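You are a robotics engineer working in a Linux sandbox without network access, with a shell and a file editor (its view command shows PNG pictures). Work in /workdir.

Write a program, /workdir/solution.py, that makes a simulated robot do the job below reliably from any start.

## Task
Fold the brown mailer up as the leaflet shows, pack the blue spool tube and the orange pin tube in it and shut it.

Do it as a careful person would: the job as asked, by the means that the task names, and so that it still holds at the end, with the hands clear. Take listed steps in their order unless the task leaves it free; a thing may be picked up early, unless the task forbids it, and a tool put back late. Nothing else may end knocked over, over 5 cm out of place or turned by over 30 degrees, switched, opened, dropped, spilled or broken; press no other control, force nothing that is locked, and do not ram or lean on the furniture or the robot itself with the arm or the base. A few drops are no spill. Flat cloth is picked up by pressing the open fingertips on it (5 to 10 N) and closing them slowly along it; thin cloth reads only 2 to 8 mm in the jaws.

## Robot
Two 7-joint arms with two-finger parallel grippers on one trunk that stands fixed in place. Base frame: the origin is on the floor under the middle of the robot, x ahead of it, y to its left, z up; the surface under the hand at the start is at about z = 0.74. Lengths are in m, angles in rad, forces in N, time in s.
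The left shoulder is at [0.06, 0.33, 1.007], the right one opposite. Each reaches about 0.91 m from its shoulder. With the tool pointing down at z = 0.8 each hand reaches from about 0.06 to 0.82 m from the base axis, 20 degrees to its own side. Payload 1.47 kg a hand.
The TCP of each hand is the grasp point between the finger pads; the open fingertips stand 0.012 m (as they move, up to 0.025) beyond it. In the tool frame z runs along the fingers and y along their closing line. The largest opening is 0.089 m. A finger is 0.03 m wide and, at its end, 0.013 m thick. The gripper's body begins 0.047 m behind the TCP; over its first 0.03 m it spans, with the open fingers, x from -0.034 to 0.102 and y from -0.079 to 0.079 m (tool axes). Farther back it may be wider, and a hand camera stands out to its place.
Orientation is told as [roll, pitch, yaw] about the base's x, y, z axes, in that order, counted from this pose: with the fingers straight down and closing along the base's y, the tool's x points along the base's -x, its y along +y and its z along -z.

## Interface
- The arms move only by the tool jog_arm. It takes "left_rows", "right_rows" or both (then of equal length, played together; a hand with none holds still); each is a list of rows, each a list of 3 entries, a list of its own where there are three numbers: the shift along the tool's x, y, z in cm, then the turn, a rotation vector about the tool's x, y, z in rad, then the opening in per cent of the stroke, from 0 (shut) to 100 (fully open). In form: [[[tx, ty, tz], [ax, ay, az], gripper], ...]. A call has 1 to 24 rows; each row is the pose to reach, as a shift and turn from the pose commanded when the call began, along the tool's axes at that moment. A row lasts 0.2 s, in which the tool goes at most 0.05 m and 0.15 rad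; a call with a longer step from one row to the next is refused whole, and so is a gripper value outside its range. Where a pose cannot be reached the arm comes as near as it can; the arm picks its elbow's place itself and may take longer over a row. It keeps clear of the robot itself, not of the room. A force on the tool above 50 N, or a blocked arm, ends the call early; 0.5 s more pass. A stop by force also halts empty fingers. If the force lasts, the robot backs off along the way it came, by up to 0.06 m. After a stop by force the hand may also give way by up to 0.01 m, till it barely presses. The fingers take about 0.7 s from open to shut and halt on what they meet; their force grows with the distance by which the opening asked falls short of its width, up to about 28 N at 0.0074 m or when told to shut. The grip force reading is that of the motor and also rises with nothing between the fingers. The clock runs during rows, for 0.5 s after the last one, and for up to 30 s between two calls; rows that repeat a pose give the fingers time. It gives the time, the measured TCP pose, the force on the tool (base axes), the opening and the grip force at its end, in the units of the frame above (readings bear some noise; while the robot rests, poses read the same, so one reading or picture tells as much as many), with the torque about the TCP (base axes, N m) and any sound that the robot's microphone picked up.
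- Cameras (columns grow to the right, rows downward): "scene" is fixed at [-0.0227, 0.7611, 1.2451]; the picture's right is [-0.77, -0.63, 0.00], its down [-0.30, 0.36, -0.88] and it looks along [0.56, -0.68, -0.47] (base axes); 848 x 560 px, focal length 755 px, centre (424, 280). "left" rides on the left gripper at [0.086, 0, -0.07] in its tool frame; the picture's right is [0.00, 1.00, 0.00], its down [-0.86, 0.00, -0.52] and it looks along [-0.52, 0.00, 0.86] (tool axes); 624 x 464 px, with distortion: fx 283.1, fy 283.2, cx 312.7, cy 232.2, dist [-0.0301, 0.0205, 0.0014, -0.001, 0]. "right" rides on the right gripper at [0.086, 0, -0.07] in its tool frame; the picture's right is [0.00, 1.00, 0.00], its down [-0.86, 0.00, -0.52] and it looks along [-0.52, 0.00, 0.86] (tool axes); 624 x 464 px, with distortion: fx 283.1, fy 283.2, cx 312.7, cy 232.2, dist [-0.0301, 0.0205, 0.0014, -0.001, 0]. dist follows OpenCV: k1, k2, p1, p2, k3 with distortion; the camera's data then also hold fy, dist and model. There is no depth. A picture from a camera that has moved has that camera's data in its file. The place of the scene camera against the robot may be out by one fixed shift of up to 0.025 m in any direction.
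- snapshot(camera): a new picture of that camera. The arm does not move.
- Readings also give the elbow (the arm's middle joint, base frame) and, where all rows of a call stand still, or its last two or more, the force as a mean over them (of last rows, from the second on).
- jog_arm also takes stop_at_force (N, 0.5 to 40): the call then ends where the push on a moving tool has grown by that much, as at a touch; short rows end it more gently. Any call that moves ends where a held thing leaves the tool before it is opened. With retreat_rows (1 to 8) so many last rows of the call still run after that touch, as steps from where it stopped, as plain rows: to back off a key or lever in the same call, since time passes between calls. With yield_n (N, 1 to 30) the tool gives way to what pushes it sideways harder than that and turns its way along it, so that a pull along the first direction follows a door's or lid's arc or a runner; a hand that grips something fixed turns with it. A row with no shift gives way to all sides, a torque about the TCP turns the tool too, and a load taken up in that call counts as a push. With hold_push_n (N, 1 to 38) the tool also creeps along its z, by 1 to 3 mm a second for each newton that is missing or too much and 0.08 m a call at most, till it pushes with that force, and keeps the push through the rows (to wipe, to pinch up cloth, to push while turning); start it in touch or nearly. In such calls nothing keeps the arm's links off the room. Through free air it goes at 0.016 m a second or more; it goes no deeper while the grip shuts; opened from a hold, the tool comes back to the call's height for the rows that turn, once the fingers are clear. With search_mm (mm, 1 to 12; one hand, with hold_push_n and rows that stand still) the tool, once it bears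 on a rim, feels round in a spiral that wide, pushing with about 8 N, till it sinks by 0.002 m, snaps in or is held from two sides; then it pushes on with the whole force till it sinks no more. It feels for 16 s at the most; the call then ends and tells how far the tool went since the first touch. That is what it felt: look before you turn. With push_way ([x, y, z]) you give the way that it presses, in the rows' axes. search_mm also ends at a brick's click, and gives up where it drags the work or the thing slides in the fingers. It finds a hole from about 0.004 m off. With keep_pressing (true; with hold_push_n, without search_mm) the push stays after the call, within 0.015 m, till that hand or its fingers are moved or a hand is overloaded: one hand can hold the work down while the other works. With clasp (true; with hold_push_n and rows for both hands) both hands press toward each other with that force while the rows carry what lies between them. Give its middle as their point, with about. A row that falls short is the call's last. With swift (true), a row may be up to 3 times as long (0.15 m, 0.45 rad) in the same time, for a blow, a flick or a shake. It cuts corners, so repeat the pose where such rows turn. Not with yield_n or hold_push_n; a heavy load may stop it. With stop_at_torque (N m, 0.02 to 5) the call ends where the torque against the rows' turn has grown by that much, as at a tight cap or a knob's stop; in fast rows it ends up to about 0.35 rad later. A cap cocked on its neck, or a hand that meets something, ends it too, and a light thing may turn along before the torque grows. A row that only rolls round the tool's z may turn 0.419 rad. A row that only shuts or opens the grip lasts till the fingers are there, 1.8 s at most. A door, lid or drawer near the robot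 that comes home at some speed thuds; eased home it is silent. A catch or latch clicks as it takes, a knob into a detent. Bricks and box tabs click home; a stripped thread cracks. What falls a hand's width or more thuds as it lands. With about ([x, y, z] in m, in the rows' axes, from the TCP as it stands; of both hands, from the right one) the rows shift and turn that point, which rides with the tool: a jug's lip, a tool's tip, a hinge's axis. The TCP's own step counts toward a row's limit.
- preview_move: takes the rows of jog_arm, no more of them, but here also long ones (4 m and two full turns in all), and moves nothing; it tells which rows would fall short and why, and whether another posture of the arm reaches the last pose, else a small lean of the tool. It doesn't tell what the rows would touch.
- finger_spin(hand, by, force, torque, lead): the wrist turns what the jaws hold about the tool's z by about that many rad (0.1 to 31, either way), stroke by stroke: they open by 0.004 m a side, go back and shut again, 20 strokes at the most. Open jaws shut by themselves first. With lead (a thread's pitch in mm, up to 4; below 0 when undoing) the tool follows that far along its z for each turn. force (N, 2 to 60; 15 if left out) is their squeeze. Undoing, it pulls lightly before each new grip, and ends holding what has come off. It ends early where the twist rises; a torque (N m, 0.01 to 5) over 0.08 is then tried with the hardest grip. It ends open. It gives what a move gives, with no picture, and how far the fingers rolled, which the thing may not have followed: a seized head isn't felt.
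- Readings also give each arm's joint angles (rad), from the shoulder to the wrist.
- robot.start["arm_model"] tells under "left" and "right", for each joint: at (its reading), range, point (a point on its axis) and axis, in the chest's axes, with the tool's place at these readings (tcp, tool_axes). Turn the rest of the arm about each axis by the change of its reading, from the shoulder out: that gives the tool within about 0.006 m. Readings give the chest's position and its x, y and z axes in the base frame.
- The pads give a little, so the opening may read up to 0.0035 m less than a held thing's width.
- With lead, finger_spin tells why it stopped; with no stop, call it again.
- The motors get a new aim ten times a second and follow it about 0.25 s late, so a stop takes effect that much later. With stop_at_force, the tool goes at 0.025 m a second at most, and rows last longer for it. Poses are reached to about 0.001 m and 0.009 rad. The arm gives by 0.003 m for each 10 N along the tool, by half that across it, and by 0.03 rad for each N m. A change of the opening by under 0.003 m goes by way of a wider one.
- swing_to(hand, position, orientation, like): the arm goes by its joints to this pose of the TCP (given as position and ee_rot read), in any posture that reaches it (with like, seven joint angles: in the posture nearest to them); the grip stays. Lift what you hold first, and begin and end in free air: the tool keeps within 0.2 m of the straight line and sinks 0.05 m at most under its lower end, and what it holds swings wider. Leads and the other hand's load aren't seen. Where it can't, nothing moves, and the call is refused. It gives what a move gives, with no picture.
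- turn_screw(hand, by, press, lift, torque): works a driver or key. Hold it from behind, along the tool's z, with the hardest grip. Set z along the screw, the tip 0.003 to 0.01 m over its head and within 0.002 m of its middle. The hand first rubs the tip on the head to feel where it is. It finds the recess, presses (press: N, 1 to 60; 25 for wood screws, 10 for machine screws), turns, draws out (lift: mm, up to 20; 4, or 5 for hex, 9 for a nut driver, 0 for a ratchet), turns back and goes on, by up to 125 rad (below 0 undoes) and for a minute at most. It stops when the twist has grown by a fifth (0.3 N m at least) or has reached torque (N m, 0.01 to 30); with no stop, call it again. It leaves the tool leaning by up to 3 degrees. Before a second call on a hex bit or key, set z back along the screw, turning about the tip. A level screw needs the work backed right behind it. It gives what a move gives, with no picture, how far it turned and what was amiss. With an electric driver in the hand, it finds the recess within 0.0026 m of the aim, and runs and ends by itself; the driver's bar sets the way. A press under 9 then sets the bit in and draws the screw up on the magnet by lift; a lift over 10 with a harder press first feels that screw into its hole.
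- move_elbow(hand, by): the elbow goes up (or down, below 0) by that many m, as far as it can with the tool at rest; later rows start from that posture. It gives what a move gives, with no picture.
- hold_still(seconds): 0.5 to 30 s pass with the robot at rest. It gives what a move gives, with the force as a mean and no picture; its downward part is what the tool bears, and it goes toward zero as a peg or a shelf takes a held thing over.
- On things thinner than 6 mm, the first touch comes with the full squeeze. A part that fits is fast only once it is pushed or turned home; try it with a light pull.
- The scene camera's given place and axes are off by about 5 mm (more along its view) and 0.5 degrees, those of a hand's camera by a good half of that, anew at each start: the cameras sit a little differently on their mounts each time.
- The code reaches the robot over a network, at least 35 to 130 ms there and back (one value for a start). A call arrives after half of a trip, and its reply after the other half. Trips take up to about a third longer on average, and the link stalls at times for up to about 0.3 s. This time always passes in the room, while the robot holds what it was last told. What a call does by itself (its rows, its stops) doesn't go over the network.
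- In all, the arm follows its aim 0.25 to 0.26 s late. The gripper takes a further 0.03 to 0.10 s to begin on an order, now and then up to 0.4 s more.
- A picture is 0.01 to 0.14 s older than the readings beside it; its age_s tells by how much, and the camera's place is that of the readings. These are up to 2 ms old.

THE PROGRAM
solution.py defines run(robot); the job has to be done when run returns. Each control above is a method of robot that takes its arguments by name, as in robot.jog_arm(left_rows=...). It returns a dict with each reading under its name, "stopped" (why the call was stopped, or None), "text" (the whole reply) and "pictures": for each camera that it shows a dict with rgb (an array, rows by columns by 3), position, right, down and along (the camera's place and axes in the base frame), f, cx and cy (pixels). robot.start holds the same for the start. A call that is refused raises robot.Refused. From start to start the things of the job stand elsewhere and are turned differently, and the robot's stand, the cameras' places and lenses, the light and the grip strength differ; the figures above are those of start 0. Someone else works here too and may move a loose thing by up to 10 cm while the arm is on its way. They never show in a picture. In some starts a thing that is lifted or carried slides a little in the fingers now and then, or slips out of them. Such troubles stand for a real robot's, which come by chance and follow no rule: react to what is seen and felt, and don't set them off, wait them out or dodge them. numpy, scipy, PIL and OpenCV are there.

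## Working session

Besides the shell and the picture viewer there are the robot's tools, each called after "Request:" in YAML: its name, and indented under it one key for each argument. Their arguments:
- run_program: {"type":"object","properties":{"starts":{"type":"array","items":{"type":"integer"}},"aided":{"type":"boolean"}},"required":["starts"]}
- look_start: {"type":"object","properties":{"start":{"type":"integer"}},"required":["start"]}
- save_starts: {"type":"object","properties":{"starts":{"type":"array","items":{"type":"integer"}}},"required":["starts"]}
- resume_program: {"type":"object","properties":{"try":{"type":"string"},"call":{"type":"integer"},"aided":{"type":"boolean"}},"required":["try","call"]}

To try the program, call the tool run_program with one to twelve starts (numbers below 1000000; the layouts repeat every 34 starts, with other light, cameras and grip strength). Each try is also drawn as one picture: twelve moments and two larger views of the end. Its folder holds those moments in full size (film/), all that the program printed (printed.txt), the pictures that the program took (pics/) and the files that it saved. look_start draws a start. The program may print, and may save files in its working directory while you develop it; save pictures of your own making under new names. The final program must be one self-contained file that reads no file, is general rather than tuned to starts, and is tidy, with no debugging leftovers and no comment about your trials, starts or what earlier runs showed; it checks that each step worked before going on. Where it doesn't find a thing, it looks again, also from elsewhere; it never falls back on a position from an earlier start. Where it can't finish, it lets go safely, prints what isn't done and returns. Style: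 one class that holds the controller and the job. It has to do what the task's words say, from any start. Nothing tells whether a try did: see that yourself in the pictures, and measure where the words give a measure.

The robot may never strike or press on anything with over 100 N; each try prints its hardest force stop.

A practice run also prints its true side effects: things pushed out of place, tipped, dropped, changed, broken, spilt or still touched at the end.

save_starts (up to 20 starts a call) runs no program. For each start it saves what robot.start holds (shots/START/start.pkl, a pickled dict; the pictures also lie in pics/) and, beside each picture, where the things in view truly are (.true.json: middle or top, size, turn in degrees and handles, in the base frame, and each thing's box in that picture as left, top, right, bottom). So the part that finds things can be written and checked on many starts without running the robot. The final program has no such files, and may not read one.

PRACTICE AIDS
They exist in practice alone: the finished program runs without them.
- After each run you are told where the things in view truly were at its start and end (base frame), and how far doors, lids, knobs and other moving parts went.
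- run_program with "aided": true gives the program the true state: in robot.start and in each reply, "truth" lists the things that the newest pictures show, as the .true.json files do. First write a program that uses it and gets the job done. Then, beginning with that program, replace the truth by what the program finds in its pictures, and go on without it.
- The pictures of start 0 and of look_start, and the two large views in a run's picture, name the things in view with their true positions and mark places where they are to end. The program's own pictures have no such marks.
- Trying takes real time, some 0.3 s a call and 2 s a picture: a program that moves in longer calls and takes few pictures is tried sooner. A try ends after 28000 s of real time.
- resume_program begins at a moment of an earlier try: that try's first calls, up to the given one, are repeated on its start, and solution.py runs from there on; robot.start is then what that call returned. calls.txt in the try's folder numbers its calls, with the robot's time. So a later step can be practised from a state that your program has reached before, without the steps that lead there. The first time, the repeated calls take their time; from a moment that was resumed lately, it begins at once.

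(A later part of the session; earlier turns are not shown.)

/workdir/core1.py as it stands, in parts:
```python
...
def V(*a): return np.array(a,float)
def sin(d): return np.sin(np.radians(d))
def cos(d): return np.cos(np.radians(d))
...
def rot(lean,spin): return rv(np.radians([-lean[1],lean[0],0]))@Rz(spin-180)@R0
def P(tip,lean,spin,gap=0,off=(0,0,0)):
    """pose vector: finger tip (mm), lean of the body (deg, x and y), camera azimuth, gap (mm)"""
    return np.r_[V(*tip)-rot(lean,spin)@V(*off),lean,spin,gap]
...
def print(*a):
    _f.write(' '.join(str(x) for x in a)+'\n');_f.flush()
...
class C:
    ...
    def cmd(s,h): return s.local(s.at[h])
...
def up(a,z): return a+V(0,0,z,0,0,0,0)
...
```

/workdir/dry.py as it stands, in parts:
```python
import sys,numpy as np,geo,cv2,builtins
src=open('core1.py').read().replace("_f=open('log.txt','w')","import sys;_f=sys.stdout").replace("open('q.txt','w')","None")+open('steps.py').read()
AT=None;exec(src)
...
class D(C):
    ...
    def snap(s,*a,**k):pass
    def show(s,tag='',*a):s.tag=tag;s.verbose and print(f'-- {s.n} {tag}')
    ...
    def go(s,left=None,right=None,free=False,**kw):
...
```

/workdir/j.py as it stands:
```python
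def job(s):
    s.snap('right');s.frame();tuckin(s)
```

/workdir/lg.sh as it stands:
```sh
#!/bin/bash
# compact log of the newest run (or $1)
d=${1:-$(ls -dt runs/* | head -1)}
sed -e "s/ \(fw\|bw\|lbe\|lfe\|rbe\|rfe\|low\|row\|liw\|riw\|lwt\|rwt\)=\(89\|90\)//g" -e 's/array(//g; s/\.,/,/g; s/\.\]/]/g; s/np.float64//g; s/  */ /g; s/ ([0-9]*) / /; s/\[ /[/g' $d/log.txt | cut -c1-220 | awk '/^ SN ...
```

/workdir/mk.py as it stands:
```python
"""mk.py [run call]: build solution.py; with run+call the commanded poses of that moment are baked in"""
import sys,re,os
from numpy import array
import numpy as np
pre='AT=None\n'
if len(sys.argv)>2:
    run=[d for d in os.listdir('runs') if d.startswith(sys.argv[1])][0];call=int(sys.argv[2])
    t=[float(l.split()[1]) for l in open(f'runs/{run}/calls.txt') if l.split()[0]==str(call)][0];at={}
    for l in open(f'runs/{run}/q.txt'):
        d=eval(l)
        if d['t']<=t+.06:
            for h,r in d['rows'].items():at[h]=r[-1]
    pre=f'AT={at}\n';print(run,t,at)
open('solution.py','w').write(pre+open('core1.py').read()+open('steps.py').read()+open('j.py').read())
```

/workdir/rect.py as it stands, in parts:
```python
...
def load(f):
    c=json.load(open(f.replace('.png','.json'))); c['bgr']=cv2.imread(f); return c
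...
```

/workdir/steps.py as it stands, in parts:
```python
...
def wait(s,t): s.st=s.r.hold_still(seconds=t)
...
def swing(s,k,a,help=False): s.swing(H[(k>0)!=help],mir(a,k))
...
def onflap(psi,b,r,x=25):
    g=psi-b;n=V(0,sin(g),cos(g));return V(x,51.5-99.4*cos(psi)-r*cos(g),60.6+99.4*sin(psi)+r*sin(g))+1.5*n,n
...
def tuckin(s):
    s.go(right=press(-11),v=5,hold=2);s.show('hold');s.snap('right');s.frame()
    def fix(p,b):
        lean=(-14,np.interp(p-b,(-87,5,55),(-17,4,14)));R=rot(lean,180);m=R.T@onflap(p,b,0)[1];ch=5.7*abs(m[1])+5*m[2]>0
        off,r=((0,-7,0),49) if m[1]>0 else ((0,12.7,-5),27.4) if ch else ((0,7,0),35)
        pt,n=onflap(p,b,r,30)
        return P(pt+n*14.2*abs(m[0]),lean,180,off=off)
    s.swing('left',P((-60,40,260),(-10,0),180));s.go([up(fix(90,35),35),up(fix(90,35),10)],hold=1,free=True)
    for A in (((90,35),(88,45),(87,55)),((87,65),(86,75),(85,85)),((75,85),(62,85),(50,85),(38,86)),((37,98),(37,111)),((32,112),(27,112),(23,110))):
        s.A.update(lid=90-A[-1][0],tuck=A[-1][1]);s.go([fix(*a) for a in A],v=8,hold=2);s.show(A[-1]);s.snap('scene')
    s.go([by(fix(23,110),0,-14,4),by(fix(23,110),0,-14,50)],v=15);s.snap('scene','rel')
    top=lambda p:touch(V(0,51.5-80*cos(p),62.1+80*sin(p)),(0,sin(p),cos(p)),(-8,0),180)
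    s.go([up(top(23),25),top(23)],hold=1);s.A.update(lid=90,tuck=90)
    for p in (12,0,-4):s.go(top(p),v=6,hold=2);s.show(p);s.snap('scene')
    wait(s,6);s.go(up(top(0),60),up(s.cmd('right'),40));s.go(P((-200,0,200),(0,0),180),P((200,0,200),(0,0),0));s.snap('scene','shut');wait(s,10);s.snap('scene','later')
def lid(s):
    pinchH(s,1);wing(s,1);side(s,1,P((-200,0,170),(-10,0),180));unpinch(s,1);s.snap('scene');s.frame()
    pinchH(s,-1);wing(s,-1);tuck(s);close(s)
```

```bash
cd /workdir; ./lg.sh | sed -e 's/ \(fw\|bw\|lbe\|lfe\|rbe\|rfe\|low\|row\|liw\|riw\|lwt\|rwt\|llw\|rlw\)=\(8[4-9]\|9[0-5]\)//g'
```

```text
 SNAP r ([-25, 491, 1]), 0.0, 0) tf=35
hold t 477.3 l [-123.7 34. 181.3] F[0.4 -0.4 0. ] gap24.0 | r [96.3 -13.3 58. ] F[1.6 -3.9 11.3] 
 SNAP r ([0, 0, 1]), 0.0, 0) tf=35
(87, 55) t 484.4 l [30. 13.6 188.8] F[1.2 -0.6 0.9] | r [96.3 -13.1 57.9] F[2.2 -2.3 9.8] 
 SNAP s ([0, 0, 1]), 0.0, 0) l=3 tf=61
(85, 85) t 486.7 l [30.2 0.7 166.1] F[0.4 -0.4 3.6] | r [96.3 -13. 57.9] F[1. -2.9 10. ] 
 SNAP s ([0, 0, 1]), 0.0, 0) l=6 tf=85
(38, 86) t 490.8 l [30.2 -60.7 98.1] F[-2.3 -2.2 2.2] | r [96.3 -12.9 57.9] F[0.9 -3.8 10.4] 
 SNAP s ([0, 0, 1]), 0.0, 0) l=48 tf=90
(37, 111) t 492.3 l [32.1 -50. 87.9] F[-0. -1.8 3.2] | r [96.4 -12.8 57.9] F[1.7 -2.9 10.6] 
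 SNAP s ([0, 0, 1]), 0.0, 0) l=48 tf=110
(23, 110) t 494.4 l [32.3 -56.4 65.2] F[0.5 -4.4 3.5] | r [96.3 -12.7 57.9] F[0.7 -2.1 10.5] 
 SNAP s ([0, 0, 1]), 0.0, 0) l=62 tf=105
 SNAP rel s ([0, 0, 1]), 0.0, 0) l=31 tf=59
12 t 499.4 l [0.2 -25.9 82.8] F[0.7 -2.4 2.6] | r [96.6 -12. 58.1] F[1.5 -2. 10.6] 
 SNAP s ([0, 0, 1]), 0.0, 0) l=23 tf=139
0 t 501.4 l [1.3 -28.2 68.9] F[0.1 -4. 8.3] | r [96.7 -11.9 58.2] F[1.3 -0.8 10. ] 
 SNAP s ([0, 1, 1]), 0.0, 0) l=26 tf=148
-4 t 502.7 l [0.3 -28.4 61.4] F[0.3 -3.8 5.8] | r [96.7 -11.9 58.2] F[0.9 -1.9 10. ] 
 SNAP s ([0, 1, 1]), 0.0, 0) l=26 tf=152
 SNAP shut s ([0, 1, 1]), 0.0, 0) l=17 tf=90
 SNAP later s ([0, 1, 1]), 0.0, 0) l=17 tf=90
```

```bash
cd /workdir; python - <<'E'
s=open('steps.py').read()
a=s.index("    def fix(p,b):");b=s.index("    wait(s,6);s.go(up(top(0),60)")
s=s[:a]+'''    def fix(p,b):
        lean=(-12,np.interp(p-b,(-85,-48,5,55),(-19,-12,4,14)));R=rot(lean,180);n=onflap(p,b,0)[1];m=R.T@n
        pt=onflap(p,b,44 if m[1]>0 else 37,30)[0]+n*14.2*abs(m[0])+(7*R[:,1] if m[1]>0 else 0)
        N=V(0,sin(p),cos(p));g=(N@(V(0,51.5,60.6)-pt)+2+14.2*abs(N@R[:,0]))/(N@R[:,1]) if p<55 else 56
        return P(pt,lean,180,g,off=(0,-g/2,0))
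    def top(p,d,g,ly):
        N=V(0,sin(p),cos(p));lean=(-12,ly)
        return P(V(30,51.5-d*cos(p),60.6+d*sin(p))+N*(1.5+14.2*abs(N@rot(lean,180)[:,0])),lean,180,g,off=(0,g/2,0))
    s.swing('left',P((-60,40,260),(-10,0),180));s.go([up(fix(90,35),45),up(fix(90,35),10)],hold=1,free=True)
    for A in (((90,35),(88,45),(87,55)),((87,65),(86,75),(85,85)),((75,85),(62,85),(50,85),(38,86)),((36,98),(35,111)),((30,112),(25,111))):
        s.A.update(lid=90-A[-1][0],tuck=A[-1][1]);s.go([fix(*a) for a in A],v=8,hold=2);s.show(A[-1]);s.snap('scene')
    a=s.cmd('left');d=np.linalg.norm((a[:3]+rot(a[3:5],180)[:,1]*a[6]/2-V(30,51.5,60.6))[1:]);print(d,a)
    for A in (((24,d,62,-12),),((16,d,64,-8),(8,d,66,-4)),((0,d,66,0),),((-5,d,66,0),),((-9,d,66,0),)):
        s.A.update(lid=min(90,90-A[-1][0]),tuck=90+max(0,A[-1][0])*.6);s.go([top(*a) for a in A],v=6,hold=2);s.show(A[-1][0]);s.snap('scene')
    wait(s,6);s.go(up(top(0,d,66,0),60),v=8);s.snap('scene','off');s.go(right=up(s.cmd('right'),40));s.go(P((-200,0,200),(0,0),180),P((200,0,200),(0,0),0));s.snap('scene','shut');wait(s,20);s.snap('scene','later')
'''+s[s.index('def lid(s)'):]
open('steps.py','w').write(s)
E
YS="(490,)" X0=-20 python dry.py "
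s=D(P((-124,32,181),(-80,-8),150,0),press(),dict(BOX,lw=90,rw=90,tuck=35))
s.show=lambda *a:print(a,np.round(s.at['left']))
tuckin(s)
"; python mk.py 038 314
```

```text
('hold',) [-124.   32.  181.  -80.   -8.  150.    0.]
((87, 55),) [ 31.  46. 181. -12.   9. 180.  56.]
((85, 85),) [ 30.  34. 163. -12.   2. 180.  56.]
((38, 86),) [ 29. -28. 102. -12. -12. 180.  53.]
((35, 111),) [ 29. -17.  90. -12. -17. 180.  50.]
8 tuckin hh 16 motor
((25, 111),) [ 29. -16.  75. -12. -19. 180.  57.]
47.039016933071984 [ 29.01621619 -16.21257911  75.12470309 -12.         -19.         180.          57.39110576]
9 tuckin hh 15 motor
(24,) [ 31. -20.  77. -12. -12. 180.  62.]
10 tuckin hh 14 motor
(8,) [ 30. -27.  69. -12.  -4. 180.  66.]
11 tuckin hh 13 motor
(0,) [ 30. -29.  65. -12.   0. 180.  66.]
12 tuckin hh 12 motor
(-5,) [ 30. -29.  61. -12.   0. 180.  66.]
13 tuckin hh 12 motor
(-9,) [ 30. -29.  58. -12.   0. 180.  66.]
14 tuckin hh 18 motor
15 tuckin hh 20 motor
038_start25 477.5 {'left': [-149.0, 524.5, 181.45, -81.83, -9.27, 146.03, 24.0], 'right': [72.0, 477.0, 55.86, 20.0, 0.0, 0.0, 0.0]}
```

Request:
resume_program:
  try: "038_start25"
  call: 314
  aided: true

```text
start 25: the program ran to its end; ended at 511 s after 28 calls; force stops 0; side effects: sample box lid is still touched; sample box flap is still touched; sample box right roll is still touched; picture: runs/040_start25/film.png
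truly, at the start (base frame, m): brown mailer middle [0.514, -0.014, 0.741], turned -81.0 degrees; blue spool tube middle [0.513, 0.349, 0.753], turned -176.0 degrees; brown mailer inside top [0.518, -0.013, 0.743], turned -81.0 degrees; orange pin tube middle [0.488, -0.274, 0.753], turned 28.0 degrees; brown mailer left inner wall middle [0.485, 0.166, 0.741], turned to -0.0 degrees (shut 90.0, open 0.0); brown mailer left wall top middle [0.49, 0.135, 0.741], turned to -0.0 degrees (shut 90.0, open 0.0); brown mailer left back ear middle [0.576, 0.105, 0.741], turned to 0.0 degrees (shut 90.0, open 0.0); brown mailer left outer wall middle [0.495, 0.102, 0.741], turned to -0.0 degrees (shut 90.0, open 0.0); brown mailer left lid wing middle [0.657, 0.109, 0.741], turned to 0.0 degrees (shut 90.0, open 0.0); brown mailer right front ear middle [0.453, -0.133, 0.741], turned to -0.0 degrees (shut 90.0, open 0.0); brown mailer right wall top middle [0.539, -0.163, 0.741], turned to -0.0 degrees (shut 90.0, open 0.0); brown mailer right outer wall middle [0.534, -0.131, 0.741], turned to -0.0 degrees (shut 90.0, open 0.0); brown mailer right inner wall middle [0.544, -0.195, 0.741], turned to -0.0 degrees (shut 90.0, open 0.0); brown mailer front wall middle [0.435, -0.027, 0.741], turned to 0.0 degrees (shut 90.0, open 0.0); brown mailer left front ear middle [0.419, 0.079, 0.741], turned to -0.0 degrees (shut 90.0, open 0.0); brown mailer back wall middle [0.595, -0.001, 0.741], turned to -0.0 degrees (shut 90.0, open 0.0)
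truly, at the end (base frame, m): brown mailer middle [0.49, 0.025, 0.741], turned -89.0 degrees; blue spool tube middle [0.509, 0.024, 0.756], turned 92.0 degrees; orange pin tube middle [0.47, 0.026, 0.756], turned 87.0 degrees; brown mailer right wall top middle [0.491, -0.06, 0.8], turned to 91.4 degrees (shut 90.0, open 0.0); brown mailer right lid wing middle [0.487, -0.051, 0.808], turned to 91.2 degrees (shut 90.0, open 0.0); brown mailer lid middle [0.497, 0.025, 0.826], turned to 57.9 degrees (shut 90.0, open 0.0); brown mailer tuck flap middle [0.439, 0.024, 0.831], turned to 82.7 degrees (shut 90.0, open 0.0); brown mailer right outer wall middle [0.491, -0.063, 0.771], turned to 90.0 degrees (shut 90.0, open 0.0); brown mailer right front ear middle [0.459, -0.06, 0.772], turned to 89.5 degrees (shut 90.0, open 0.0); brown mailer right inner wall middle [0.491, -0.056, 0.772], turned to 87.9 degrees (shut 90.0, open 0.0); brown mailer front wall middle [0.436, 0.024, 0.77], turned to 84.1 degrees (shut 90.0, open 0.0); brown mailer back wall middle [0.541, 0.026, 0.771], turned to 91.3 degrees (shut 90.0, open 0.0); brown mailer left lid wing middle [0.485, 0.102, 0.808], turned to 91.0 degrees (shut 90.0, open 0.0); brown mailer left wall top middle [0.489, 0.11, 0.801], turned to 88.3 degrees (shut 90.0, open 0.0); brown mailer left front ear middle [0.457, 0.11, 0.772], turned to 89.4 degrees (shut 90.0, open 0.0); brown mailer left outer wall middle [0.489, 0.114, 0.771], turned to 89.5 degrees (shut 90.0, open 0.0)
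truly, parts that move: brown mailer left inner wall turns from 90 (shut) to 0 (open) degrees: -0 at the start, -0 to 91 on the way, 91 at the end; brown mailer left wall top turns from 90 (shut) to 0 (open) degrees: -0 at the start, -0 to 88.7 on the way, 88.3 at the end; brown mailer left back ear turns from 90 (shut) to 0 (open) degrees: 0 at the start, 0 to 89.4 on the way, 89.4 at the end; brown mailer left outer wall turns from 90 (shut) to 0 (open) degrees: -0 at the start, -0 to 89.5 on the way, 89.5 at the end; brown mailer left lid wing turns from 90 (shut) to 0 (open) degrees: 0 at the start, 0 to 91 on the way, 91 at the end; brown mailer right front ear turns from 90 (shut) to 0 (open) degrees: -0 at the start, -0 to 90 on the way, 89.5 at the end; brown mailer right wall top turns from 90 (shut) to 0 (open) degrees: -0 at the start, -0 to 91.8 on the way, 91.4 at the end; brown mailer right outer wall turns from 90 (shut) to 0 (open) degrees: -0 at the start, -0 to 90.4 on the way, 90 at the end
```

```bash
cd /workdir; ./lg.sh | sed -e 's/ \(fw\|bw\|lbe\|lfe\|rbe\|rfe\|low\|row\|liw\|riw\|lwt\|rwt\|llw\|rlw\)=\(8[4-9]\|9[0-5]\)//g'
```

```text
 SNAP r ([-25, 491, 1]), 0.0, 0) tf=35
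hold t 477.3 l [-123.7 33.7 181.4] F[0.4 -0.4 -0.5] gap24.0 | r [96.3 -13.2 58.1] F[1.2 -2. 10.5] 
 SNAP r ([0, 0, 1]), 0.0, 0) tf=35
(87, 55) t 485.1 l [29.7 45.1 181.1] F[0.3 -1.3 2.8] gap56.5 | r [96.3 -13. 58. ] F[0.7 -3.2 9.8] 
 SNAP s ([0, 0, 1]), 0.0, 0) l=3 tf=65
(85, 85) t 487.0 l [29. 33.9 163.3] F[0.1 -1.4 2.4] gap56.5 | r [96.4 -12.9 58. ] F[0.2 -2.9 10.2] 
 SNAP s ([0, 0, 1]), 0.0, 0) l=7 tf=88
(38, 86) t 490.9 l [29.2 -30. 102.7] F[0.3 -1.2 2.8] gap54.1 | r [96.4 -12.7 58. ] F[1.6 -2.2 10.4] 
 SNAP s ([0, 0, 1]), 0.0, 0) l=49 tf=85
(35, 111) t 492.6 l [29.1 -19.8 90.1] F[1.7 -2.4 2.5] gap50.4 | r [96.4 -12.7 58. ] F[0.4 -2.9 9.6] 
 SNAP s ([0, 0, 1]), 0.0, 0) l=54 tf=108
(25, 111) t 495.0 l [28.3 -15.5 76.9] F[-0.6 -1.8 4.4] gap57.7 | r [96.4 -12.6 58. ] F[0.5 -1.3 10.1] 
 SNAP s ([0, 0, 1]), 0.0, 0) l=59 tf=113
47.03901693307197 [29.01621619 -16.21257911 75.12470309 -12. -19. 180. 57.39110576]
24 t 496.3 l [28.1 -18.1 79.1] F[-2.6 -0.9 4.5] gap64.0 | r [96.4 -12.6 58. ] F[0.9 -2.1 10.1] 
 SNAP s ([0, 0, 1]), 0.0, 0) l=58 tf=104
8 t 498.4 l [28.7 -18.4 80.6] F[-3.3 4.6 14.4] gap68.4 | r [96.5 -12.6 58. ] F[0.3 -2.7 10. ] 
 SNAP s ([0, 0, 1]), 0.0, 0) l=59 tf=97
0 t 500.2 l [28.7 -16.6 81.3] F[-3.4 5.1 19.7] gap71.0 | r [96.5 -12.6 58. ] F[1.3 -2.8 10.2] 
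 SNAP s ([0, 0, 1]), 0.0, 0) l=59 tf=97
-5 t 501.5 l [28.8 -16.3 81.2] F[-5.4 5.1 27.2] gap71.8 | r [96.5 -12.6 58. ] F[1.2 -1.7 10.7] 
 SNAP s ([0, 0, 1]), 0.0, 0) l=59 tf=97
-9 t 502.8 l [29. -15.4 80.5] F[-5.3 4.6 30.7] gap73.8 | r [96.6 -12.6 58. ] F[1.5 -2.2 9.4] 
 SNAP s ([0, 0, 1]), 0.0, 0) l=59 tf=97
 >> ['stopped in row 4 (left hand): the held thing left the tool; the commanded pose is now the measured one']
STOP t 510.8 l [27.6 -19.5 85.8] F[-0.1 -0.5 0.7] gap77.2 | r [97. -12.9 58.2] F[-0.1 0.4 0.1] stopped in row 4 (left hand): the held t 
 SNAP s ([0, -1, 1]), 1.0, 0) l=58 tf=83
```

```bash
cd /workdir; python - <<'E'
s=open('steps.py').read()
s=s.replace("def fix(p,b):","def fix(p,b,r=37):").replace("44 if m[1]>0 else 37,30)","r+7 if m[1]>0 else r,26)").replace("-pt)+2+14.2","-pt)+np.interp(p,(28,38),(0,2))+14.2").replace("P(V(30,51.5-d","P(V(26,51.5-d").replace("V(30,51.5,60.6))[1:]","V(26,51.5,60.6))[1:]")
s=s.replace("((30,112),(25,111))):","((31,112,36),(27,112,34)),((22,110,27),(16,103,18))):")
s=s.replace("(((24,d,62,-12),),((16,d,64,-8),(8,d,66,-4)),((0,d,66,0),),((-5,d,66,0),),((-9,d,66,0),))","(((15,d,52,-15),),((8,d,52,-8),),((0,d,52,-2),),((-4,d,52,0),),((-7,d,52,0),))").replace("top(0,d,66,0)","top(0,d,52,0)")
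open('steps.py','w').write(s)
E
YS="(490,)" X0=-20 python dry.py "
s=D(P((-124,32,181),(-80,-8),150,0),press(),dict(BOX,lw=90,rw=90,tuck=35))
s.show=lambda *a:print(a,np.round(s.at['left']))
tuckin(s)
" | tail -20; python mk.py 038 314
```

```text
('hold',) [-124.   32.  181.  -80.   -8.  150.    0.]
((87, 55),) [ 27.  46. 181. -12.   9. 180.  56.]
((85, 85),) [ 26.  34. 163. -12.   2. 180.  56.]
((38, 86),) [ 25. -28. 102. -12. -12. 180.  53.]
((35, 111),) [ 25. -18.  90. -12. -17. 180.  49.]
((27, 112, 34),) [ 25. -19.  80. -12. -19. 180.  48.]
((16, 103, 18),) [ 25. -30.  76. -12. -19. 180.  36.]
67.81707974270782 [ 25.37979035 -30.01775645  75.98135512 -12.         -19.         180.          36.18123953]
(15,) [ 27. -38.  76. -12. -15. 180.  52.]
11 tuckin hh 19 motor
(8,) [ 26. -41.  71. -12.  -8. 180.  52.]
12 tuckin hh 18 motor
(0,) [ 26. -42.  64. -12.  -2. 180.  52.]
13 tuckin hh 17 motor
(-4,) [ 26. -42.  60. -12.   0. 180.  52.]
14 tuckin hh 16 motor
(-7,) [ 26. -42.  57. -12.   0. 180.  52.]
038_start25 477.5 {'left': [-149.0, 524.5, 181.45, -81.83, -9.27, 146.03, 24.0], 'right': [72.0, 477.0, 55.86, 20.0, 0.0, 0.0, 0.0]}
```

Request:
resume_program:
  try: "038_start25"
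  call: 314
  aided: true

```text
start 25: the program ran to its end; ended at 536 s after 35 calls; force stops 0; side effects: none; picture: runs/041_start25/film.png
truly, at the start (base frame, m): brown mailer middle [0.514, -0.014, 0.741], turned -81.0 degrees; blue spool tube middle [0.513, 0.349, 0.753], turned -176.0 degrees; brown mailer inside top [0.518, -0.013, 0.743], turned -81.0 degrees; orange pin tube middle [0.488, -0.274, 0.753], turned 28.0 degrees; brown mailer left inner wall middle [0.485, 0.166, 0.741], turned to -0.0 degrees (shut 90.0, open 0.0); brown mailer left wall top middle [0.49, 0.135, 0.741], turned to -0.0 degrees (shut 90.0, open 0.0); brown mailer left back ear middle [0.576, 0.105, 0.741], turned to 0.0 degrees (shut 90.0, open 0.0); brown mailer left outer wall middle [0.495, 0.102, 0.741], turned to -0.0 degrees (shut 90.0, open 0.0); brown mailer left lid wing middle [0.657, 0.109, 0.741], turned to 0.0 degrees (shut 90.0, open 0.0); brown mailer right front ear middle [0.453, -0.133, 0.741], turned to -0.0 degrees (shut 90.0, open 0.0); brown mailer right wall top middle [0.539, -0.163, 0.741], turned to -0.0 degrees (shut 90.0, open 0.0); brown mailer right outer wall middle [0.534, -0.131, 0.741], turned to -0.0 degrees (shut 90.0, open 0.0); brown mailer right inner wall middle [0.544, -0.195, 0.741], turned to -0.0 degrees (shut 90.0, open 0.0); brown mailer front wall middle [0.435, -0.027, 0.741], turned to 0.0 degrees (shut 90.0, open 0.0); brown mailer left front ear middle [0.419, 0.079, 0.741], turned to -0.0 degrees (shut 90.0, open 0.0); brown mailer back wall middle [0.595, -0.001, 0.741], turned to -0.0 degrees (shut 90.0, open 0.0)
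truly, at the end (base frame, m): brown mailer middle [0.488, 0.026, 0.741], turned -88.0 degrees; blue spool tube middle [0.507, 0.025, 0.756], turned 93.0 degrees; orange pin tube middle [0.468, 0.027, 0.756], turned 89.0 degrees; brown mailer left wall top middle [0.484, 0.111, 0.801], turned to 88.4 degrees (shut 90.0, open 0.0); brown mailer right wall top middle [0.491, -0.059, 0.8], turned to 91.7 degrees (shut 90.0, open 0.0); brown mailer left outer wall middle [0.484, 0.115, 0.771], turned to 89.5 degrees (shut 90.0, open 0.0); brown mailer left lid wing middle [0.486, 0.103, 0.777], turned to 91.0 degrees (shut 90.0, open 0.0); brown mailer right outer wall middle [0.491, -0.062, 0.771], turned to 89.5 degrees (shut 90.0, open 0.0); brown mailer right lid wing middle [0.492, -0.05, 0.777], turned to 91.2 degrees (shut 90.0, open 0.0); brown mailer left back ear middle [0.513, 0.112, 0.769], turned to 89.5 degrees (shut 90.0, open 0.0); brown mailer right inner wall middle [0.491, -0.055, 0.772], turned to 87.6 degrees (shut 90.0, open 0.0); brown mailer right front ear middle [0.462, -0.06, 0.77], turned to 89.4 degrees (shut 90.0, open 0.0); brown mailer lid middle [0.488, 0.026, 0.798], turned to 91.4 degrees (shut 90.0, open 0.0); brown mailer back wall middle [0.539, 0.028, 0.771], turned to 91.3 degrees (shut 90.0, open 0.0); brown mailer front wall middle [0.436, 0.024, 0.771], turned to 89.1 degrees (shut 90.0, open 0.0); brown mailer tuck flap middle [0.439, 0.024, 0.77], turned to 88.2 degrees (shut 90.0, open 0.0)
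truly, parts that move: brown mailer left inner wall turns from 90 (shut) to 0 (open) degrees: -0 at the start, -0 to 90.9 on the way, 90.9 at the end; brown mailer left wall top turns from 90 (shut) to 0 (open) degrees: -0 at the start, -0 to 88.7 on the way, 88.4 at the end; brown mailer left back ear turns from 90 (shut) to 0 (open) degrees: 0 at the start, 0 to 89.5 on the way, 89.5 at the end; brown mailer left outer wall turns from 90 (shut) to 0 (open) degrees: -0 at the start, -0 to 89.5 on the way, 89.5 at the end; brown mailer left lid wing turns from 90 (shut) to 0 (open) degrees: 0 at the start, 0 to 91 on the way, 91 at the end; brown mailer right front ear turns from 90 (shut) to 0 (open) degrees: -0 at the start, -0 to 90 on the way, 89.4 at the end; brown mailer right wall top turns from 90 (shut) to 0 (open) degrees: -0 at the start, -0 to 91.8 on the way, 91.7 at the end; brown mailer right outer wall turns from 90 (shut) to 0 (open) degrees: -0 at the start, -0 to 90.4 on the way, 89.5 at the end
```

```bash
cd /workdir; ./lg.sh | sed -e 's/ \(lbe\|lfe\|rbe\|rfe\|low\|row\|liw\|riw\|lwt\|rwt\|llw\|rlw\)=\(8[4-9]\|9[0-5]\)//g' | tail -28
```

```text
hold t 477.3 l [-123.7 33.7 181.4] F[0.4 -0.4 -0.5] gap24.0 | r [96.3 -13.2 58.1] F[1.5 -2.2 10.7] 
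 SNAP r ([0, 0, 1]), 0.0, 0) bw=88 tf=35
(87, 55) t 485.1 l [25.3 44.8 181.3] F[0.1 -1. 2.5] gap56.6 | r [96.3 -13. 58. ] F[1.6 -3.7 10.8] 
 SNAP s ([0, 0, 1]), 0.0, 0) bw=86 l=3 tf=65
(85, 85) t 487.0 l [24.7 33.9 163.4] F[1.6 -0.8 3.1] gap56.6 | r [96.3 -12.9 58. ] F[1.3 -3.5 11.1] 
 SNAP s ([0, 0, 1]), 0.0, 0) bw=86 l=6 tf=88
(38, 86) t 490.9 l [25. -29.3 102.7] F[-1. -1.6 1.7] gap54.1 | r [96.3 -12.7 58. ] F[0.9 -2.9 9.7] 
 SNAP s ([0, 0, 1]), 0.0, 0) bw=91 l=49 tf=86
(35, 111) t 492.6 l [24.8 -19.8 89.6] F[-0.2 -2.7 1.7] gap50.6 | r [96.3 -12.7 58. ] F[1.7 -2.9 10.8] 
 SNAP s ([0, 0, 1]), 0.0, 0) bw=91 l=54 tf=108
(27, 112, 34) t 494.1 l [24.9 -19.1 82.9] F[-0.2 -3.4 5.9] gap50.6 | r [96.3 -12.7 58. ] F[1.4 -1.3 11.3] 
 SNAP s ([0, 0, 1]), 0.0, 0) bw=91 l=58 tf=112
(16, 103, 18) t 495.6 l [23.8 -27.8 77.6] F[0.6 1.4 2. ] gap38.5 | r [95.8 -12.2 58. ] F[0.2 -2.1 10.7] 
 SNAP s ([-1, -3, 1]), 2.0, 0) bw=91 l=69 tf=114
67.81707974270783 [25.37979035 -30.01775645 75.98135512 -12. -19. 180. 36.18123953]
15 t 497.1 l [25.4 -36. 76.7] F[-1. 2.5 2.2] gap52.8 | r [95.9 -12.2 58. ] F[0.5 -1.5 10.5] 
 SNAP s ([-1, -3, 1]), 2.0, 0) bw=91 l=70 tf=103
8 t 498.4 l [25.4 -40.4 70.4] F[0. 0.4 0.7] gap52.5 | r [96. -12.2 58. ] F[0.2 -2.5 9.4] 
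 SNAP s ([-1, -3, 1]), 2.0, 0) bw=91 l=80 tf=98
0 t 499.9 l [25.9 -41.6 65. ] F[0.6 0.4 3.6] gap52.5 | r [96. -12.2 58. ] F[1. -1.6 10.3] 
 SNAP s ([-1, -3, 1]), 2.0, 0) bw=91 l=88 tf=92
-4 t 501.2 l [25.9 -41.8 61.7] F[-1.7 0.9 3.8] gap52.5 | r [96. -12.1 58. ] F[1.4 -2.3 9.8] 
 SNAP s ([-1, -3, 1]), 2.0, 0) bw=91 l=91 tf=88
-7 t 502.5 l [26. -39.4 60.8] F[-1.2 1.1 7.7] gap52.9 | r [96. -12.1 58. ] F[-0.2 -1.6 9.7] 
 SNAP s ([-1, -3, 1]), 2.0, 0) bw=91 l=91 tf=88
 SNAP off s ([-1, -3, 1]), 2.0, 0) bw=91 l=91 tf=88
 SNAP shut s ([-1, -3, 1]), 2.0, 0) bw=91 l=91
 SNAP later s ([-1, -3, 1]), 2.0, 0) bw=91 l=91
```

View /workdir/runs/041_start25/film.png

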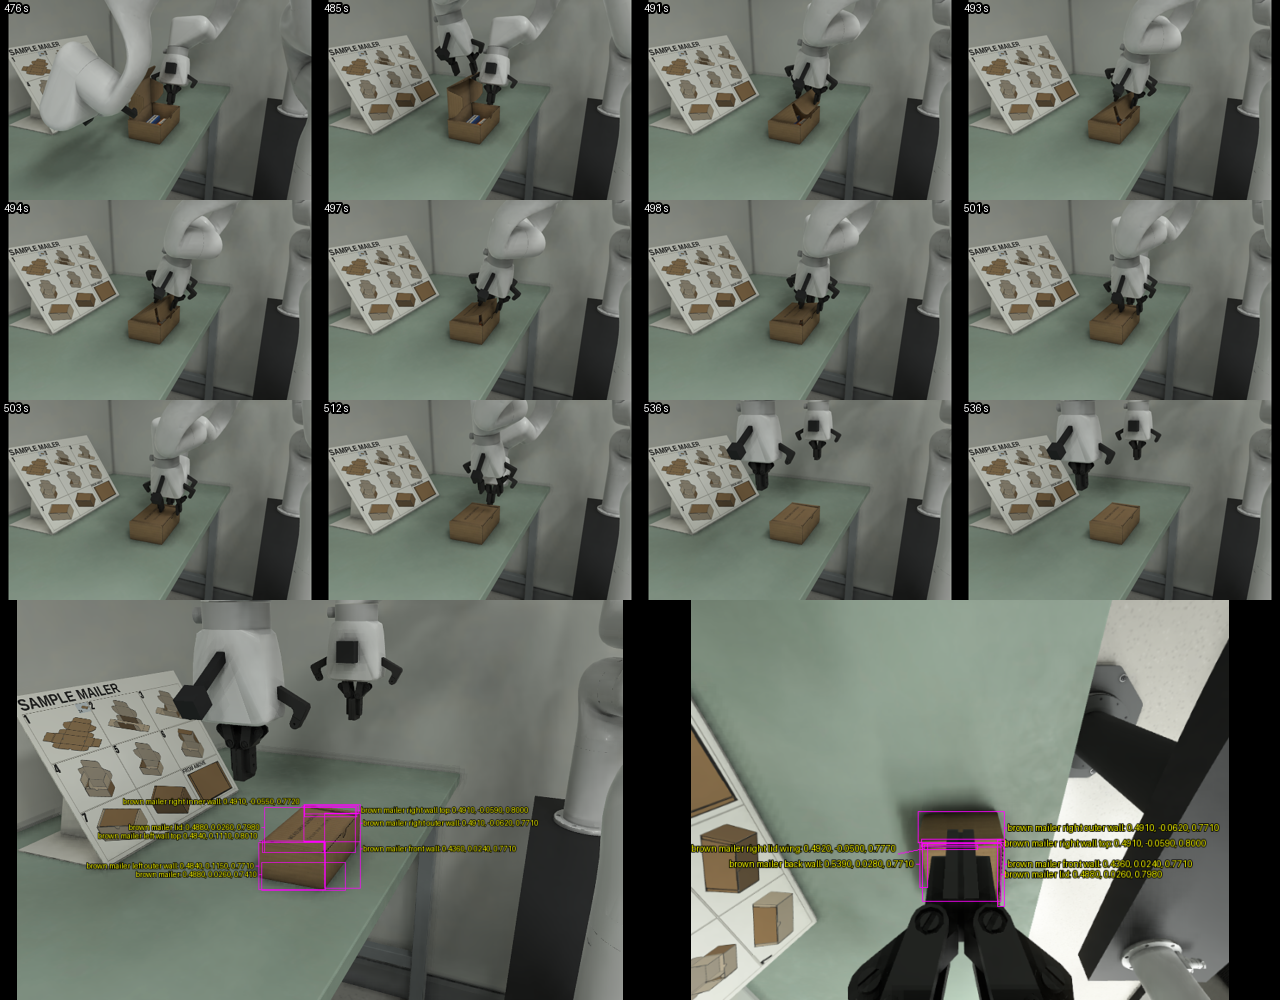

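```bash
cd /workdir
cp steps.py steps_v1.py; cat rect.py; cat mont.py; python - <<'E'
import pickle
d=pickle.load(open('/workdir/shots/3/start.pkl','rb'))
print(d.keys());print({k:(v if k!='rgb' else v.shape) for k,v in d['pictures']['left'].items()});print({k:(v if k!='rgb' else v.shape) for k,v in d['pictures']['scene'].items()})
E
nproc
```

```text
import cv2,json,numpy as np
def load(f):
    c=json.load(open(f.replace('.png','.json'))); c['bgr']=cv2.imread(f); return c
def proj(c,P):
    P=np.asarray(P,float)-np.array(c['position'])
    z=P@np.array(c['along']);x=P@np.array(c['right'])/z;y=P@np.array(c['down'])/z
    if 'dist' in c:
        k1,k2,p1,p2,k3=c['dist'];r2=x*x+y*y;s=1+k1*r2+k2*r2*r2+k3*r2**3
        x,y=x*s+2*p1*x*y+p2*(r2+2*x*x),y*s+p1*(r2+2*y*y)+2*p2*x*y
    return np.stack([c['f']*x+c['cx'],c.get('fy',c['f'])*y+c['cy']],-1),z
def ortho(c,cen,yaw,xr,yr,z,res):
    xs=np.arange(xr[0],xr[1],res);ys=np.arange(yr[1],yr[0],-res)
    X,Y=np.meshgrid(xs,ys);a=np.radians(yaw)
    P=np.stack([cen[0]+X*np.cos(a)-Y*np.sin(a),cen[1]+X*np.sin(a)+Y*np.cos(a),X*0+z],-1)
    uv,d=proj(c,P);uv[d<0.01]=-10
    return cv2.remap(c['bgr'],uv[...,0].astype('f4'),uv[...,1].astype('f4'),cv2.INTER_CUBIC)
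import sys,cv2,numpy as np
# mont.py cols scale [crop x0,y0,x1,y1|-] files...
cols=int(sys.argv[1]);sc=float(sys.argv[2]);crop=sys.argv[3];fs=sys.argv[4:]
ims=[]
for f in fs:
    a=cv2.imread(f)
    if crop!='-' and a.shape[1]>700:
        x0,y0,x1,y1=map(int,crop.split(','));a=a[y0:y1,x0:x1]
    a=cv2.resize(a,None,fx=sc,fy=sc,interpolation=cv2.INTER_CUBIC if sc>1 else cv2.INTER_AREA)
    a=(255*(a/255.)**0.7).astype('u1')
    cv2.putText(a,f.split('/')[-1][:-4],(3,14),0,0.5,(0,255,255),1);ims.append(a)
h=max(a.shape[0] for a in ims);w=max(a.shape[1] for a in ims)
out=np.zeros((h*((len(ims)+cols-1)//cols),w*cols,3),'u1')
for i,a in enumerate(ims): out[i//cols*h:i//cols*h+a.shape[0],i%cols*w:i%cols*w+a.shape[1]]=a
cv2.imwrite('/workdir/view/m.png',out)
dict_keys(['stopped', 'text', 't', 'left_position', 'left_ee_rot', 'left_wrist_force', 'left_wrist_torque', 'left_finger_gap', 'left_grip_force', 'left_joint angles', 'left_elbow', 'right_position', 'right_ee_rot', 'right_wrist_force', 'right_wrist_torque', 'right_finger_gap', 'right_grip_force', 'right_joint angles', 'right_elbow', 'chest position', 'chest axes', 'pictures', 'arm_model'])
{'position': array([0.4588, 0.2127, 1.0624]), 'right': array([-0.0011,  1.    , -0.0017]), 'down': array([0.8555, 0.0018, 0.5179]), 'along': array([ 0.5179, -0.0009, -0.8555]), 'f': 283.1, 'cx': 312.7, 'cy': 232.2, 'fy': 283.2, 'dist': array([-0.0301,  0.0205,  0.0014, -0.001 ,  0.    ]), 'model': 'radial', 'age_s': 0.088, 'rgb': (464, 624, 3)}
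{'position': array([-0.0296,  1.0051,  1.1987]), 'right': array([-0.8564, -0.5163,  0.    ]), 'down': array([-0.1408,  0.2337, -0.9621]), 'along': array([ 0.4967, -0.8239, -0.2728]), 'f': 769.3, 'cx': 424.0, 'cy': 280.0, 'age_s': 0.098, 'rgb': (560, 848, 3)}
2
```

```bash
cd /workdir && ls && wc -l *.py
```

```text
core0.py
core1.py
dry.py
e1.py
e2.py
e3.py
e4.py
e5.py
e6.py
e7.py
e8.py
e9.py
geo.py
j.py
kin.py
lg.sh
mk.py
mont.py
opt.py
pics
rect.py
runs
shots
solution.py
start0
steps.py
steps_v1.py
t1.py
t2.py
t3.py
view
   85 core0.py
  139 core1.py
   74 dry.py
   23 e1.py
   21 e2.py
   32 e3.py
   14 e4.py
   24 e5.py
   26 e6.py
   18 e7.py
    8 e8.py
   14 e9.py
  106 geo.py
    2 j.py
   29 kin.py
   14 mk.py
   15 mont.py
   30 opt.py
   16 rect.py
  370 solution.py
  228 steps.py
  228 steps_v1.py
   14 t1.py
   10 t2.py
   26 t3.py
 1566 total
```

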